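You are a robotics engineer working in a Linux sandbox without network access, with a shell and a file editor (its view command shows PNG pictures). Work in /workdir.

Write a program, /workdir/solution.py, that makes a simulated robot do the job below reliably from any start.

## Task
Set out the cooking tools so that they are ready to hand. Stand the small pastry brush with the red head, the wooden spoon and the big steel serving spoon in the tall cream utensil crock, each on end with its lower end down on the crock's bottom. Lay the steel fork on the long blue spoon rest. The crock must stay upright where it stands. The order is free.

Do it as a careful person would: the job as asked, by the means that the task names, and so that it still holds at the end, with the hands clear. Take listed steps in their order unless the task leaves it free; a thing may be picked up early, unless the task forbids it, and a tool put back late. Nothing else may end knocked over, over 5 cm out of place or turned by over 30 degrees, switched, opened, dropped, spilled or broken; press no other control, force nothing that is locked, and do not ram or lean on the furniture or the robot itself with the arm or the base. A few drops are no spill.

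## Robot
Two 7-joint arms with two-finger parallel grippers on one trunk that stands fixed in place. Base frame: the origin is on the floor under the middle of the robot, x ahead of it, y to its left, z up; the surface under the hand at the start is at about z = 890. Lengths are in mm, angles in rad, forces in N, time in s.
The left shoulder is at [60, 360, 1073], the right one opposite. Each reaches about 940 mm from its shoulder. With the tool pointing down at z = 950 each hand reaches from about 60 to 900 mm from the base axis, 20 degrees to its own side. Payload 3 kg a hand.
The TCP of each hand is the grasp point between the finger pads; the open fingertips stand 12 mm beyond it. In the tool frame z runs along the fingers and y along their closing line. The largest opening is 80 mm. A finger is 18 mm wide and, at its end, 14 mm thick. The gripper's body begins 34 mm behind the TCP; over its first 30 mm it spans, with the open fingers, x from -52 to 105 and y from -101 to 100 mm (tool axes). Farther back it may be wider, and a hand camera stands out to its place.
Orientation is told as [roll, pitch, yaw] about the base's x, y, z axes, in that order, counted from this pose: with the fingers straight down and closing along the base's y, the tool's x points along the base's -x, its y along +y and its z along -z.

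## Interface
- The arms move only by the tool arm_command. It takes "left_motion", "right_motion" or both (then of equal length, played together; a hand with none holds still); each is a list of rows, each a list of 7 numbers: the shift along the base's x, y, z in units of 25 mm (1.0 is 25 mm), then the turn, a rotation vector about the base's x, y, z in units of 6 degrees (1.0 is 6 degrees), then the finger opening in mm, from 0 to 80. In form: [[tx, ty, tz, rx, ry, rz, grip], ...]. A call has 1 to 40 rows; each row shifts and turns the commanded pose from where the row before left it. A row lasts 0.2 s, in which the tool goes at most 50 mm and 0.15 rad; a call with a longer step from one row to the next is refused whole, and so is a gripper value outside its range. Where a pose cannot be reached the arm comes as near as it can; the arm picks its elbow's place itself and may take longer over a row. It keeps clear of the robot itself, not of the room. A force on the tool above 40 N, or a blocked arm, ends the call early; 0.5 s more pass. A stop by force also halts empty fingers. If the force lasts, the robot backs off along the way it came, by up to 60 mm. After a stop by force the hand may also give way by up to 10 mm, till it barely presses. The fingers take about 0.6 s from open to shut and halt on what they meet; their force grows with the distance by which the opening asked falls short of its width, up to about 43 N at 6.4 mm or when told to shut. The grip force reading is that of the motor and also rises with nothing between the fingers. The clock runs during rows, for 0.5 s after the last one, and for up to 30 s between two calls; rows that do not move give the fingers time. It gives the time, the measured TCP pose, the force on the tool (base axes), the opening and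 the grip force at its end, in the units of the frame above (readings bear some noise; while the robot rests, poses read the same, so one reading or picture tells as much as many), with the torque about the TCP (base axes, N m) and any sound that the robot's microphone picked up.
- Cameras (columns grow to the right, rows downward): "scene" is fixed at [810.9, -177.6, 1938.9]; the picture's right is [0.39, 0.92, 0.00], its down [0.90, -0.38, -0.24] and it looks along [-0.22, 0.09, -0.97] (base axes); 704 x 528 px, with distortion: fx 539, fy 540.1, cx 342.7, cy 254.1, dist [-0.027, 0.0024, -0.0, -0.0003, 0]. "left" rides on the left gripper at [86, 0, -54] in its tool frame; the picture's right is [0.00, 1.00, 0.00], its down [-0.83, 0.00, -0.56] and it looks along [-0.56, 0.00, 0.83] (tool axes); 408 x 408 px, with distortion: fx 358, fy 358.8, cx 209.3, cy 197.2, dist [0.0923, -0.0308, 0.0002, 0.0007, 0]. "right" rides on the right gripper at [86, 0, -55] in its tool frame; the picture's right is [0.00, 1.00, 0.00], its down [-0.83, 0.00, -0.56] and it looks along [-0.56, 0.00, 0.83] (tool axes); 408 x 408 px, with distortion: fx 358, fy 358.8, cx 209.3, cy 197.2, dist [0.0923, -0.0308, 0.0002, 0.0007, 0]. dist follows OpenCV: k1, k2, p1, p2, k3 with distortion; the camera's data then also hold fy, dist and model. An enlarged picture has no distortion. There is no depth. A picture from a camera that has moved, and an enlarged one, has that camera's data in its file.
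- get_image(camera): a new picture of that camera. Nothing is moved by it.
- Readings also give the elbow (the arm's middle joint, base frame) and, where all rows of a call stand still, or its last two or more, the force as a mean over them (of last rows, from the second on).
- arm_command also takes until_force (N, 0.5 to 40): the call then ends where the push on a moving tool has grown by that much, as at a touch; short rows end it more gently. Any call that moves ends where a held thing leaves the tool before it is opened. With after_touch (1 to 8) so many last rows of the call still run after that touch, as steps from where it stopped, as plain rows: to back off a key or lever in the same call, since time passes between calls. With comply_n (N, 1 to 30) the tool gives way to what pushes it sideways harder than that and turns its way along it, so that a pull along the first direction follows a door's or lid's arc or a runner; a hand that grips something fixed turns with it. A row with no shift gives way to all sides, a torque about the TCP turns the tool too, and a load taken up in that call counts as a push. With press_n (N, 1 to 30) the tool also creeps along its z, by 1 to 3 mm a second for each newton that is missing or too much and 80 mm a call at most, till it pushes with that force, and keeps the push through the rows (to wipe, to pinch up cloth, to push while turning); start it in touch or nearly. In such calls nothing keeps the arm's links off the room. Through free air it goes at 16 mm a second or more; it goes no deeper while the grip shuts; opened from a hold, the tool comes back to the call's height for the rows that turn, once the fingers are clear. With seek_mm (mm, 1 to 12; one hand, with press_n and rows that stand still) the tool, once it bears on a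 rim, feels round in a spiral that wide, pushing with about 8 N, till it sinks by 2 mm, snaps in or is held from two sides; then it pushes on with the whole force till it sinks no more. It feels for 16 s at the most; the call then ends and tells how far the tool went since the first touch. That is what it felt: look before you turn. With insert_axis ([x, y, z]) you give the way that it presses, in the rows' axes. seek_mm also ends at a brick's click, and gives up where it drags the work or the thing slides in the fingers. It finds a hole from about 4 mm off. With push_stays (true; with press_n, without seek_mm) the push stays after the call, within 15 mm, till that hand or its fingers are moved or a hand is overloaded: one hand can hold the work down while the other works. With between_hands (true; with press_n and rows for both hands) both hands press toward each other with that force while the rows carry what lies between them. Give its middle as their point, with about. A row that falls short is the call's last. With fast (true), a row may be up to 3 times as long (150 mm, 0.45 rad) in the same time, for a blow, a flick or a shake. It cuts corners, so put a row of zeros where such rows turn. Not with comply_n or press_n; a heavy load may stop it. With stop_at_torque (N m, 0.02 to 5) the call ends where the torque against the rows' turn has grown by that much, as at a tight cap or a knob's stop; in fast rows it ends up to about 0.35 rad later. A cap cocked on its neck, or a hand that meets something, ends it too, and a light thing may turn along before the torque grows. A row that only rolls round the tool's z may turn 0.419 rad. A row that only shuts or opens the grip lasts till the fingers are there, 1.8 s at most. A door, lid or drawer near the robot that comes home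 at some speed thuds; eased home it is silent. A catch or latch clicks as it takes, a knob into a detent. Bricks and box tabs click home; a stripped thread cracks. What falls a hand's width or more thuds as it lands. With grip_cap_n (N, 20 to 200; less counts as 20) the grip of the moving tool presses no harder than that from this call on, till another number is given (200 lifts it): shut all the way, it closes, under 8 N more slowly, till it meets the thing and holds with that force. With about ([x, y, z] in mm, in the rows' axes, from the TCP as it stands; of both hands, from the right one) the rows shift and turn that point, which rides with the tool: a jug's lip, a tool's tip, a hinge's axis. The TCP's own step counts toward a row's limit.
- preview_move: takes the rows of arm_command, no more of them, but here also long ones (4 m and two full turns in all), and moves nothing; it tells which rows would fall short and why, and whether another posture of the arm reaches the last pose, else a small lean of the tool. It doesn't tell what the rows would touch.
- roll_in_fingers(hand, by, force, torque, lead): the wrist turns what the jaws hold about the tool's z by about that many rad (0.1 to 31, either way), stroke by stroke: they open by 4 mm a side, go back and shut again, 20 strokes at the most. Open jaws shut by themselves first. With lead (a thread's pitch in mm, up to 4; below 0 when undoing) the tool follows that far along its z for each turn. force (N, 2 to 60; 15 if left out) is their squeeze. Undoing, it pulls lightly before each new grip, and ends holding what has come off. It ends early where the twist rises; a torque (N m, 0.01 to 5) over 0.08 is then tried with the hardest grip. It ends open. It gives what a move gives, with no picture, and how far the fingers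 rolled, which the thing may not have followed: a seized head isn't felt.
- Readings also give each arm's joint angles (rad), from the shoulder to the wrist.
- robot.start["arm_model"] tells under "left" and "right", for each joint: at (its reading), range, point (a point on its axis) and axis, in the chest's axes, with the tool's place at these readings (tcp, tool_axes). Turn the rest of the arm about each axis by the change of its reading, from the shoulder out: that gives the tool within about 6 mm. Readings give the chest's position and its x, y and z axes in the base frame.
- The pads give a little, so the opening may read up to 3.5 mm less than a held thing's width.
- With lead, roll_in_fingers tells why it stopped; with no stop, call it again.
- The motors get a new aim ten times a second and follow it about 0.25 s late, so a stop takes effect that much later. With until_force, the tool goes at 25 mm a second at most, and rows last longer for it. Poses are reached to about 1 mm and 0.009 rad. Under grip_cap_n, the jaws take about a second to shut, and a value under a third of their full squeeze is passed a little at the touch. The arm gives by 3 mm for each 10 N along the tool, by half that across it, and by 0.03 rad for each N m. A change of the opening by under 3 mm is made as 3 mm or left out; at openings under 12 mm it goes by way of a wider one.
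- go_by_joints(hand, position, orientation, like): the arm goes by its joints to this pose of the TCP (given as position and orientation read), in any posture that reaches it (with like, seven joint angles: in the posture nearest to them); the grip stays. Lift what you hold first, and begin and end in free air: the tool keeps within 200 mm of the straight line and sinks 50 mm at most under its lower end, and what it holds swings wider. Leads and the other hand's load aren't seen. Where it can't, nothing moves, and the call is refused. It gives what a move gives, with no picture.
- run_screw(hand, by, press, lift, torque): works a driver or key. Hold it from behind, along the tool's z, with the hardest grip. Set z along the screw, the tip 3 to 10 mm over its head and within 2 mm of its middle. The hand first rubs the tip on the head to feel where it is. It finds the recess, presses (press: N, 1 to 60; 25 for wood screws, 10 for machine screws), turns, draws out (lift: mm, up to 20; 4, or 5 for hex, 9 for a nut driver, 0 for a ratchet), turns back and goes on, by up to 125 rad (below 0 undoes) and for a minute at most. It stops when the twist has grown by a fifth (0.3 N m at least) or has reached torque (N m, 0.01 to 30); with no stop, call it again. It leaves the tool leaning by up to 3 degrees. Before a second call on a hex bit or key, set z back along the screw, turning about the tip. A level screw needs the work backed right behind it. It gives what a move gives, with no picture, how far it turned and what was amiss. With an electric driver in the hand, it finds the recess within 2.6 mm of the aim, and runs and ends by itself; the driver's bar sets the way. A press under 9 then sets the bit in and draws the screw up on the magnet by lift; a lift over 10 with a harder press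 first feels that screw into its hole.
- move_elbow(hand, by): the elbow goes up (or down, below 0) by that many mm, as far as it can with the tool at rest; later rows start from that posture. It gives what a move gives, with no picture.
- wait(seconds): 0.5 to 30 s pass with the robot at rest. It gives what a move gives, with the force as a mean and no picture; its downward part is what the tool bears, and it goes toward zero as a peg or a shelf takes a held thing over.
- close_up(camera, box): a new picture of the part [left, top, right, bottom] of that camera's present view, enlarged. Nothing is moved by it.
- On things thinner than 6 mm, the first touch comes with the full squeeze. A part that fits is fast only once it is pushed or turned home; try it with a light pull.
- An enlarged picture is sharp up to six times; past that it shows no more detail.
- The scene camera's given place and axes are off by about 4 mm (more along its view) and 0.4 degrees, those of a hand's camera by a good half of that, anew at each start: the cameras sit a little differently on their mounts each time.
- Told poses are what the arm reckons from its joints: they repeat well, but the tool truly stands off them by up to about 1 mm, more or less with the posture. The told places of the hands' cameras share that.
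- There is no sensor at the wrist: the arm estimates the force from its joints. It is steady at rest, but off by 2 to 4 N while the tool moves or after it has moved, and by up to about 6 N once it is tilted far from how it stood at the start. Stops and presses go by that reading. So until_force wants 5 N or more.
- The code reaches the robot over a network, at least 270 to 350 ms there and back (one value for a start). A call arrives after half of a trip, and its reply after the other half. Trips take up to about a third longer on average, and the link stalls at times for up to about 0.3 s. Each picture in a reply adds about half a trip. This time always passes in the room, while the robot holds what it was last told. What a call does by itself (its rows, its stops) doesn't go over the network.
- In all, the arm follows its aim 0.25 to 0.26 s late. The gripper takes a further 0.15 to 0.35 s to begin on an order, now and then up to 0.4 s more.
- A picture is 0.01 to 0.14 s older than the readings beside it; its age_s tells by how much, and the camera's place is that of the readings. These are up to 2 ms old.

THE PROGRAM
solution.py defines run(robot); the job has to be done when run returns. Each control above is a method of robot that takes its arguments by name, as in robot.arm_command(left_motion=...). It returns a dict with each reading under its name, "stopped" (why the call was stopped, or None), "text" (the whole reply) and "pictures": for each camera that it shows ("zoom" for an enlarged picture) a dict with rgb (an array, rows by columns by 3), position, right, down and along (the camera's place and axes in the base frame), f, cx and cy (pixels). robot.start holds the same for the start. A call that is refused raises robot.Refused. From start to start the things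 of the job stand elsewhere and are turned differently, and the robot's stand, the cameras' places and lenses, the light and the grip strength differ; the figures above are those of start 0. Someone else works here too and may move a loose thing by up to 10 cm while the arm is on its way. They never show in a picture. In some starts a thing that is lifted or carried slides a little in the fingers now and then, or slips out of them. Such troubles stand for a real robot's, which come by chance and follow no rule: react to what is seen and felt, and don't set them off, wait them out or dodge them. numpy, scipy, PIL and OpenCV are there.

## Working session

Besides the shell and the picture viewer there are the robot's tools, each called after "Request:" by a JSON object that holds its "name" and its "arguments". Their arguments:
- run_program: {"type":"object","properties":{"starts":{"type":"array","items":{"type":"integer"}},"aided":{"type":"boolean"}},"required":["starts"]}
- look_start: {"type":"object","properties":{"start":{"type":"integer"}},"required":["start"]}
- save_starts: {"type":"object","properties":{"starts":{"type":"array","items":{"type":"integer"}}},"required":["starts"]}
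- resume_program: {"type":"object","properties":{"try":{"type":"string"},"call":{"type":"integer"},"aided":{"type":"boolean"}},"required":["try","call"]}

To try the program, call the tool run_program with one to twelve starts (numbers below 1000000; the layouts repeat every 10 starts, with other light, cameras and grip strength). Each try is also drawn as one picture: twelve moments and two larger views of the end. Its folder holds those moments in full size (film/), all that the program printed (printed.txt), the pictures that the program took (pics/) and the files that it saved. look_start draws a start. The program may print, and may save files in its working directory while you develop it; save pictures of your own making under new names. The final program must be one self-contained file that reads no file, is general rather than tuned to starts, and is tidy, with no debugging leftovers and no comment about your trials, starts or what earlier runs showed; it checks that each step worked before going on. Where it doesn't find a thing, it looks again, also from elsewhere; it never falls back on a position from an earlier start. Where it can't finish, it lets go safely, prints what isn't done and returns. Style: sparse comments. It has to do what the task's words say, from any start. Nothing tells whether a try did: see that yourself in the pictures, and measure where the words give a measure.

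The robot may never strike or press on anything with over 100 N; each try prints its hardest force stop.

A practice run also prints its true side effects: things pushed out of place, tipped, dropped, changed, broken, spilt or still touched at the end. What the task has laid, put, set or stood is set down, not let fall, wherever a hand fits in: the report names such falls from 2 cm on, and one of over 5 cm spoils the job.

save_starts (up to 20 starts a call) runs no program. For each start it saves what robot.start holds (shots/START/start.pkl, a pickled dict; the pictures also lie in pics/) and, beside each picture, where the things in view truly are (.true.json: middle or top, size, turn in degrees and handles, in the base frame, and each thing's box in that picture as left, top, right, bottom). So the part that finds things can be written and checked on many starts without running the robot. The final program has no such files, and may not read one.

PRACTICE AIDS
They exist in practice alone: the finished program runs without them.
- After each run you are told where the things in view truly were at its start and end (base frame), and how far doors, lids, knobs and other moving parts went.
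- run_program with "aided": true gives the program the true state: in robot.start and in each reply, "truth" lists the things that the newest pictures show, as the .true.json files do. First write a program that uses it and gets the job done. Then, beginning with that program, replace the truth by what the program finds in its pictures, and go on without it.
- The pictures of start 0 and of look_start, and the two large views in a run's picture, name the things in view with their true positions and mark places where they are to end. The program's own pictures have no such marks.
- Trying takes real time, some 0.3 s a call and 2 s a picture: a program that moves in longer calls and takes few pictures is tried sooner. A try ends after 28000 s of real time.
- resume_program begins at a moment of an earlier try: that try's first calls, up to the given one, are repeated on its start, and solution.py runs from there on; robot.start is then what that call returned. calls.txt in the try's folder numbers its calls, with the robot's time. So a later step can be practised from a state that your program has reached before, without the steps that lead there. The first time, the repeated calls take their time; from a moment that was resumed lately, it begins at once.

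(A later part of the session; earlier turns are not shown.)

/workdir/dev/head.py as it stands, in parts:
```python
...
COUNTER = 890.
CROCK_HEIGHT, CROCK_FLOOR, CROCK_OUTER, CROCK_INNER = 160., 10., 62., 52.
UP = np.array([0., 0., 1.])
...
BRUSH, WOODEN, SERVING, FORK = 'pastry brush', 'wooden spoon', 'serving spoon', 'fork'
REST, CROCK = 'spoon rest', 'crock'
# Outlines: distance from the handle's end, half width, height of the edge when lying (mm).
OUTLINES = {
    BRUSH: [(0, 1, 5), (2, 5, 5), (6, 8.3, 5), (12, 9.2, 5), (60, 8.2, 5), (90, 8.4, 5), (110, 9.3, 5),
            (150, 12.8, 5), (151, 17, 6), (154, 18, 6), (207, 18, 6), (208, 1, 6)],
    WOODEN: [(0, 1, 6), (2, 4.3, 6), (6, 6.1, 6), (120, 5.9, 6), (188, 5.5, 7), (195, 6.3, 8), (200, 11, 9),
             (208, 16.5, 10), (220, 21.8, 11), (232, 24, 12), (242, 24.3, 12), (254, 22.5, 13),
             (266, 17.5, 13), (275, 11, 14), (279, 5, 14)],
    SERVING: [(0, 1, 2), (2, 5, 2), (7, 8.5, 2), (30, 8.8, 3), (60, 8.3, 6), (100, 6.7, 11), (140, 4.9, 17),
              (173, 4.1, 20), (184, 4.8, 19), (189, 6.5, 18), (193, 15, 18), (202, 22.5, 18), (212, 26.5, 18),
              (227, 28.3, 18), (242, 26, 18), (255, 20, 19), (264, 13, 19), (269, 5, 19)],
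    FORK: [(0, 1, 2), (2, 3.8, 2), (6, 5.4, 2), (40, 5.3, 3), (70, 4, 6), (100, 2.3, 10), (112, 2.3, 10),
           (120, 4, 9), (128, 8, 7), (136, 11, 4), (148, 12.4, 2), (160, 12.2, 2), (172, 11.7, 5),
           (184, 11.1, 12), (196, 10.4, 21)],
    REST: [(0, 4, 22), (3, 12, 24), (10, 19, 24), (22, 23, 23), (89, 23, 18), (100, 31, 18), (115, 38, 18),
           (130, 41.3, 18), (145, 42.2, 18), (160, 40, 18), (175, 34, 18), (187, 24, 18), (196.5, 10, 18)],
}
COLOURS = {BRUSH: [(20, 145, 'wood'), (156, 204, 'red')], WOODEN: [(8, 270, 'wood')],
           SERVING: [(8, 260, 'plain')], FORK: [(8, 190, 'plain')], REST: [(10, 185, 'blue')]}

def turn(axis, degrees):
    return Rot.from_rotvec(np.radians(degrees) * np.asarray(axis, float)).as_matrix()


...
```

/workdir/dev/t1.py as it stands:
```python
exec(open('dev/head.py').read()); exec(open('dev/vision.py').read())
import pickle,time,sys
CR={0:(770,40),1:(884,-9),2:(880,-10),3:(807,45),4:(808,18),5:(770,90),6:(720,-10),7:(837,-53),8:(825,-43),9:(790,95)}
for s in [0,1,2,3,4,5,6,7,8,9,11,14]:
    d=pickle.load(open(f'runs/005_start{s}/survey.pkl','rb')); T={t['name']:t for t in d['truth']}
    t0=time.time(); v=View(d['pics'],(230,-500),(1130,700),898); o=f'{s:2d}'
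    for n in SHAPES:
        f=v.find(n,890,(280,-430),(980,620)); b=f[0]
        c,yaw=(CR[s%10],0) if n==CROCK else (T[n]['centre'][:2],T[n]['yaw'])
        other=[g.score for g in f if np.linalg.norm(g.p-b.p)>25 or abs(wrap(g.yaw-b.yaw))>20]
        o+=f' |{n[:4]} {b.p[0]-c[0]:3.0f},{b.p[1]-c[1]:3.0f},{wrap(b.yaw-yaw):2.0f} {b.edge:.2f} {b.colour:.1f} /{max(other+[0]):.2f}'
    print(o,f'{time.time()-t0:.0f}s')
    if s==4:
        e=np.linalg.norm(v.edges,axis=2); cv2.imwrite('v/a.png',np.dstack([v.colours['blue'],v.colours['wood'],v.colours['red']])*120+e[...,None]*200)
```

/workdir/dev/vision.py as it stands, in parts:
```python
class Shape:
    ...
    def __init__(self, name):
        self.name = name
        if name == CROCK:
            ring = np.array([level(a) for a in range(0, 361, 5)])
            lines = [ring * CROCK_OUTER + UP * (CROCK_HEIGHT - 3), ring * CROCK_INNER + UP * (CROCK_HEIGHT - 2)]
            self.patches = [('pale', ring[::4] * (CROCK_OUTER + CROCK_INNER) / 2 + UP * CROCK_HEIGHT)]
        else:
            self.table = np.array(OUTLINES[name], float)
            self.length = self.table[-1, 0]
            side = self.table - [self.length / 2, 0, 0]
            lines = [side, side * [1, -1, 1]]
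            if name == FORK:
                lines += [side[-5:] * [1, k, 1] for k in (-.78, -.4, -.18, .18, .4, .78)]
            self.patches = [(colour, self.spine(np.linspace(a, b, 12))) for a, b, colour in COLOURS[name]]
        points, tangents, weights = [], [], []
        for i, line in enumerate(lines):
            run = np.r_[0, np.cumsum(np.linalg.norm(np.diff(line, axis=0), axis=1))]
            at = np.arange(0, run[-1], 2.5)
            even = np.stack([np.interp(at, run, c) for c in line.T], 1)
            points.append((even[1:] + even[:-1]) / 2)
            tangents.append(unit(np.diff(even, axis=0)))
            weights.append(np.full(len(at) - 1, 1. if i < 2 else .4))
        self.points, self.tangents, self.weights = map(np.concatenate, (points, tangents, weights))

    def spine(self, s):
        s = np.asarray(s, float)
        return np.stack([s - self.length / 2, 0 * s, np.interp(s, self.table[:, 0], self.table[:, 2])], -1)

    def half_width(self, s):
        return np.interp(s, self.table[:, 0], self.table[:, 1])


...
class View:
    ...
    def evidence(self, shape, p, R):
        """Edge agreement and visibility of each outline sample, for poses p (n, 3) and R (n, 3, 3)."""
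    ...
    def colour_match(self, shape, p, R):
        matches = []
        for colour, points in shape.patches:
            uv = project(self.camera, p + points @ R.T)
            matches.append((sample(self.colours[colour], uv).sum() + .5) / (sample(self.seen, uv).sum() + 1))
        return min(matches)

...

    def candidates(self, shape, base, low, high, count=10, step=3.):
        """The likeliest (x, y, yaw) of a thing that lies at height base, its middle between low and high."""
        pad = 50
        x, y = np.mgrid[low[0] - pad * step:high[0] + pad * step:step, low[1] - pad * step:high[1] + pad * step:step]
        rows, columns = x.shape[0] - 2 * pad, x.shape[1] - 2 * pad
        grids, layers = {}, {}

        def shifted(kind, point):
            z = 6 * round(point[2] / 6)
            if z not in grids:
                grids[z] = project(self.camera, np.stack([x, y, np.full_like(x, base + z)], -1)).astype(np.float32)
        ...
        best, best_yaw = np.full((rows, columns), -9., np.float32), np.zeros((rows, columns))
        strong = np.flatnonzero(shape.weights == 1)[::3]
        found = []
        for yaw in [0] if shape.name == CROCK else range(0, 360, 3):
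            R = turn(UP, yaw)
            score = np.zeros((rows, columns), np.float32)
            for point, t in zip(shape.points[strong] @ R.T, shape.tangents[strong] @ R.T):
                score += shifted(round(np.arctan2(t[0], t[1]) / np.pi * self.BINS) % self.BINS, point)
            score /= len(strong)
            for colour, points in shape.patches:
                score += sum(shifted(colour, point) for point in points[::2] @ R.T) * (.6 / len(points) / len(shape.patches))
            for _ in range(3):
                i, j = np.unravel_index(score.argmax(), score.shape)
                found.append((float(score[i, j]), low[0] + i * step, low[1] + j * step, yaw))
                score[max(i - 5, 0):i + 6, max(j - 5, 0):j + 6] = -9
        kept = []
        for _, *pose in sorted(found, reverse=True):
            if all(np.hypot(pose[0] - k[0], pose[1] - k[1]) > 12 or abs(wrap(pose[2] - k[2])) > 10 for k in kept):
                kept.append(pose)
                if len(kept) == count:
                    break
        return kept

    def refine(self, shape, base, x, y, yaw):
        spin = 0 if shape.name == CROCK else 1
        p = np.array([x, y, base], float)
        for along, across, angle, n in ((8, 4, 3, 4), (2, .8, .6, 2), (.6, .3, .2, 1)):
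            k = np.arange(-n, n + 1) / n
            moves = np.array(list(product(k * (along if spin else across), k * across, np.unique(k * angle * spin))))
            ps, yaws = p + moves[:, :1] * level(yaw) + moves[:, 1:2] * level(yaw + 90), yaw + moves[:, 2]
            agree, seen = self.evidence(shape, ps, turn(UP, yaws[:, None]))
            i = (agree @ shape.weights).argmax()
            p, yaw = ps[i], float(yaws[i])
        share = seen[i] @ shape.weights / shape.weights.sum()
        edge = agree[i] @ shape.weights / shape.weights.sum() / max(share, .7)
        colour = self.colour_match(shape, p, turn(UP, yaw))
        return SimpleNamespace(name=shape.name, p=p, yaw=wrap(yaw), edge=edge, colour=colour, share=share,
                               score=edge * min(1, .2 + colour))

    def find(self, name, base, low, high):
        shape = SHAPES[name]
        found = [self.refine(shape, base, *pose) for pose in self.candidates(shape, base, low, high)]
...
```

```bash
cd /workdir; python3 - <<'EOF'
s=open('dev/head.py').read()
a=s.index('OUTLINES = {'); b=s.index('COLOURS =')
s=s[:a]+'''OUTLINES = {
    BRUSH: [(0, 1.5, 7), (2, 5.5, 7), (6, 8.6, 7), (12, 8.9, 7), (60, 7.9, 6), (90, 8.1, 6), (110, 9, 6),
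            (149, 12.8, 6), (150.5, 17.3, 6), (153.5, 18.5, 6), (207.5, 17.7, 5), (208.5, 1, 5)],
    WOODEN: [(0, 1.4, 6), (1.5, 4.6, 6), (6, 6.4, 6), (120, 5.9, 6), (188, 5.5, 7), (195.5, 6, 8), (200, 11, 9),
             (208, 17, 10), (220, 21.8, 11), (232, 23.7, 12), (242, 24, 12), (254, 22.5, 12),
             (266.5, 17.8, 12), (275, 11.5, 13), (279, 5.4, 13)],
    SERVING: [(0, 1.4, 3), (2, 5.6, 3), (7, 8.8, 3), (30, 8.5, 3), (60, 7.6, 5), (100, 6, 11), (140, 4.6, 17),
              (173, 3.8, 20), (184, 4.8, 19.5), (189, 6.5, 19), (193, 15, 18.5), (202, 22.5, 18), (212, 27.2, 18),
              (227, 29, 18), (242, 26, 18.5), (255, 20.3, 19), (264, 13.3, 19), (269, 5, 19)],
    FORK: [(0, 1, 1.5), (2, 4.1, 1.5), (6, 5.4, 1.5), (40, 4.7, 3), (70, 3.9, 6.5), (100, 2.3, 10), (112, 2.3, 10.5),
           (120, 4.6, 10), (128, 8, 8), (136, 10.7, 5), (148, 12.4, 2), (160, 12.2, 1), (172, 11.7, 5),
           (184, 11.1, 12), (196, 10.7, 21)],
    REST: [(0, 4.4, 20), (2.5, 12.3, 21), (10, 19.3, 23), (21.5, 23.8, 23), (88.5, 24.5, 18), (100, 32, 18),
           (114.5, 39, 18), (130, 42.5, 18), (145, 43.4, 18), (160.5, 41.2, 18), (175.5, 35, 18), (187, 24.3, 19),
           (196, 9.3, 19)],
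}
'''+s[b:]
s=s.replace('160., 10., 62., 52.','160., 10., 62.3, 56.3')
open('dev/head.py','w').write(s)
s=open('dev/vision.py').read()
s=s.replace("""        self.points, self.tangents, self.weights = map(np.concatenate, (points, tangents, weights))
""","""        self.points, self.tangents, self.weights = map(np.concatenate, (points, tangents, weights))
        self.slanted = np.abs(self.tangents[:, 1]) > .3
""")
s=s.replace("""        colour = self.colour_match(shape, p, turn(UP, yaw))
""","""        colour = self.colour_match(shape, p, turn(UP, yaw))
        if spin:
            straight = SimpleNamespace(points=shape.points, tangents=shape.tangents * [1, 0, 0] + [1e-6, 0, 0])
            gain = agree[i] - self.evidence(straight, p[None], turn(UP, yaw)[None])[0][0]
            edge += .5 * np.clip(gain[shape.slanted].mean(), -.4, .3) - .15
""")
open('dev/vision.py','w').write(s)
s=open('dev/t1.py').read()
s=s[:s.index('    if s==4')]
open('dev/t1.py','w').write(s)
EOF
python3 dev/t1.py
```

```text
 0 |croc  -4, -6, 0 0.79 1.0 /0.31 |spoo  -4, -8, 0 0.96 0.9 /0.31 |past  -4, -7, 0 0.89 1.0 /0.11 |wood  -4, -7, 0 0.92 1.0 /0.46 |serv  -4, -9, 0 0.83 1.0 /0.38 |fork  -5, -8, 0 0.77 1.0 /0.59 3s
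 1 |croc  -2, -2, 0 0.58 1.0 /0.30 |spoo  -2, -4, 2 0.93 1.0 /0.35 |past  -2, -9, 0 0.88 0.9 /0.12 |wood  -0, -6, 1 0.89 1.0 /0.43 |serv  -3, -6, 1 0.81 1.0 /0.36 |fork -108,636,46 0.52 0.8 /0.48 3s
 2 |croc  -3, -5, 0 0.59 1.0 /0.30 |spoo  -2, -8, 3 0.84 1.0 /0.34 |past  -1, -6, 1 0.89 1.0 /0.14 |wood  -1, -6, 0 0.92 1.0 /0.39 |serv  -1, -7, 1 0.77 1.0 /0.35 |fork  -0, -6,-0 0.76 0.9 /0.49 3s
 3 |croc   1, -5, 0 0.68 1.0 /0.27 |spoo   1, -7,-0 0.89 1.0 /0.37 |past  -0, -2,-0 0.87 1.0 /0.13 |wood  -0, -2,-0 0.92 1.0 /0.37 |serv   3,  0,-1 0.81 1.0 /0.35 |fork  -2, -4,-1 0.81 1.0 /0.45 3s
 4 |croc -11,  5, 0 0.64 1.0 /0.29 |spoo -15,  8, 3 0.91 1.0 /0.25 |past -11,  6, 0 0.90 1.0 /0.10 |wood -12,  5,-0 0.91 1.0 /0.39 |serv -11,  6, 0 0.80 1.0 /0.33 |fork -10,  6, 0 0.68 1.0 /0.56 3s
 5 |croc  -0, -2, 0 0.79 1.0 /0.13 |spoo   5,  2,-2 0.75 1.0 /0.29 |past  -1, -3, 1 0.87 1.0 /0.13 |wood   2, -2, 0 0.91 1.0 /0.40 |serv  -2, -1, 0 0.76 1.0 /0.30 |fork   2, -2, 1 0.72 1.0 /0.45 3s
 6 |croc  -6, -3, 0 0.75 1.0 /0.15 |spoo  -7, -2, 2 0.94 0.9 /0.28 |past  -6, -1, 0 0.87 0.9 /0.12 |wood  -6, -1,-0 0.89 0.9 /0.38 |serv  -5, -1,-0 0.87 1.0 /0.32 |fork  -6, -2,-0 0.80 1.0 /0.44 2s
 7 |croc   1,  1, 0 0.71 1.0 /0.13 |spoo   1,  3, 2 0.79 0.9 /0.32 |past   2,  1, 1 0.82 1.0 /0.11 |wood   2,  3,-1 0.90 1.0 /0.36 |serv   2,  2, 0 0.81 1.0 /0.40 |fork   2,  3, 1 0.67 1.0 /0.49 3s
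 8 |croc   1,  2, 0 0.64 1.0 /0.30 |spoo  -0,  4,-1 0.93 1.0 /0.27 |past   1,  5, 0 0.91 1.0 /0.12 |wood   1,  3,-0 0.92 1.0 /0.41 |serv   3,  4, 0 0.77 1.0 /0.36 |fork   0,  3, 0 0.73 1.0 /0.41 3s
 9 |croc  -2, -4, 0 0.66 1.0 /0.00 |spoo   1, -5, 1 0.92 1.0 /0.31 |past  -2, -6, 0 0.91 1.0 /0.13 |wood  -0, -7, 1 0.92 1.0 /0.38 |serv  -3, -8, 1 0.79 1.0 /0.39 |fork   1, -8, 0 0.73 1.0 /0.42 2s
11 |croc -11,  3, 0 0.75 1.0 /0.31 |spoo -10, -2,-0 0.94 1.0 /0.35 |past -17,  2, 1 0.85 0.9 /0.11 |wood -13, -2, 1 0.93 1.0 /0.38 |serv -16, -0, 1 0.86 1.0 /0.25 |fork -11, -3, 0 0.78 1.0 /0.53 2s
14 |croc   8, -1, 0 0.57 1.0 /0.29 |spoo   6, -2, 2 0.92 1.0 /0.33 |past   5, -3, 1 0.91 1.0 /0.11 |wood   6, -4, 0 0.91 1.0 /0.40 |serv   2, -2, 1 0.79 1.0 /0.39 |fork -191,754,88 0.57 1.0 /0.53 2s
```

```bash
cd /workdir; python3 - <<'EOF'
s=open('dev/vision.py').read()
s=s.replace("""            self.patches = [('pale', ring[::4] * (CROCK_OUTER + CROCK_INNER) / 2 + UP * CROCK_HEIGHT)]
""","""            self.patches = [('pale', ring[::4] * (CROCK_OUTER + CROCK_INNER) / 2 + UP * CROCK_HEIGHT)]
            self.blanks = np.zeros((0, 3))
""")
s=s.replace("""        points, tangents, weights = [], [], []
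""","""            beyond = [side[i] * [1, k, 1] + [d, 0, 0] for i, d in ((2, -18), (2, -30), (-1, 12), (-1, 24)) for k in (-1, 1)]
            beside = [self.spine(s) + [0, k * (self.half_width(s) + 10), 0] for s in (30, 60, 100) for k in (-1, 1)]
            self.blanks = np.array(beyond + beside)
        points, tangents, weights = [], [], []
""")
s=s.replace("""            score /= len(strong)
""","""            score /= len(strong)
            for point in shape.blanks @ R.T:
                score -= shifted(round((90 - yaw) / 180 * self.BINS) % self.BINS, point) * (.5 / len(shape.blanks))
""")
s=s.replace("count=10, step=3.","count=16, step=3.").replace("pad = 50","pad = 60").replace("for _ in range(3):\n                i, j","for _ in range(5):\n                i, j")
s=s.replace("score[max(i - 5, 0):i + 6, max(j - 5, 0):j + 6] = -9","score[max(i - 7, 0):i + 8, max(j - 7, 0):j + 8] = -9")
s=s.replace("> 12 or abs","> 18 or abs")
open('dev/vision.py','w').write(s)
EOF
python3 dev/t1.py | sed 's/|spoo.*|serv/|serv/'
```

```text
 0 |croc  -4, -6, 0 0.79 1.0 /0.31 |serv  -4, -9, 0 0.83 1.0 /0.38 |fork  -5, -8, 0 0.77 1.0 /0.59 3s
 1 |croc  -2, -2, 0 0.58 1.0 /0.30 |serv  -3, -6, 1 0.81 1.0 /0.35 |fork   1, -4,-0 0.74 1.0 /0.55 3s
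 2 |croc  -3, -5, 0 0.59 1.0 /0.30 |serv  -1, -7, 1 0.77 1.0 /0.35 |fork  -0, -6,-0 0.76 0.9 /0.54 3s
 3 |croc   1, -5, 0 0.68 1.0 /0.27 |serv   3,  0,-1 0.81 1.0 /0.36 |fork  -2, -4,-1 0.81 1.0 /0.45 3s
 4 |croc -11,  5, 0 0.64 1.0 /0.30 |serv -11,  6, 0 0.80 1.0 /0.38 |fork -11,  6, 0 0.67 1.0 /0.55 3s
 5 |croc  -0, -2, 0 0.79 1.0 /0.15 |serv  -2, -1, 0 0.76 1.0 /0.30 |fork   2, -2, 1 0.72 1.0 /0.45 3s
 6 |croc  -6, -3, 0 0.75 1.0 /0.17 |serv  -5, -1,-0 0.87 1.0 /0.39 |fork  -6, -2,-0 0.80 1.0 /0.44 3s
 7 |croc   1,  1, 0 0.71 1.0 /0.15 |serv   2,  2, 0 0.81 1.0 /0.41 |fork   2,  3, 1 0.67 1.0 /0.44 4s
 8 |croc   1,  2, 0 0.64 1.0 /0.32 |serv   3,  4, 0 0.77 1.0 /0.36 |fork   0,  3, 0 0.73 1.0 /0.40 3s
 9 |croc  -2, -4, 0 0.66 1.0 /0.14 |serv  -3, -8, 1 0.79 1.0 /0.39 |fork   1, -8, 0 0.73 1.0 /0.41 3s
11 |croc -11,  3, 0 0.75 1.0 /0.31 |serv -16, -0, 1 0.86 1.0 /0.37 |fork -11, -3, 0 0.78 1.0 /0.52 4s
14 |croc   8, -1, 0 0.57 1.0 /0.29 |serv   2, -2, 1 0.79 1.0 /0.39 |fork   8, -4, 1 0.65 1.0 /0.57 4s
```

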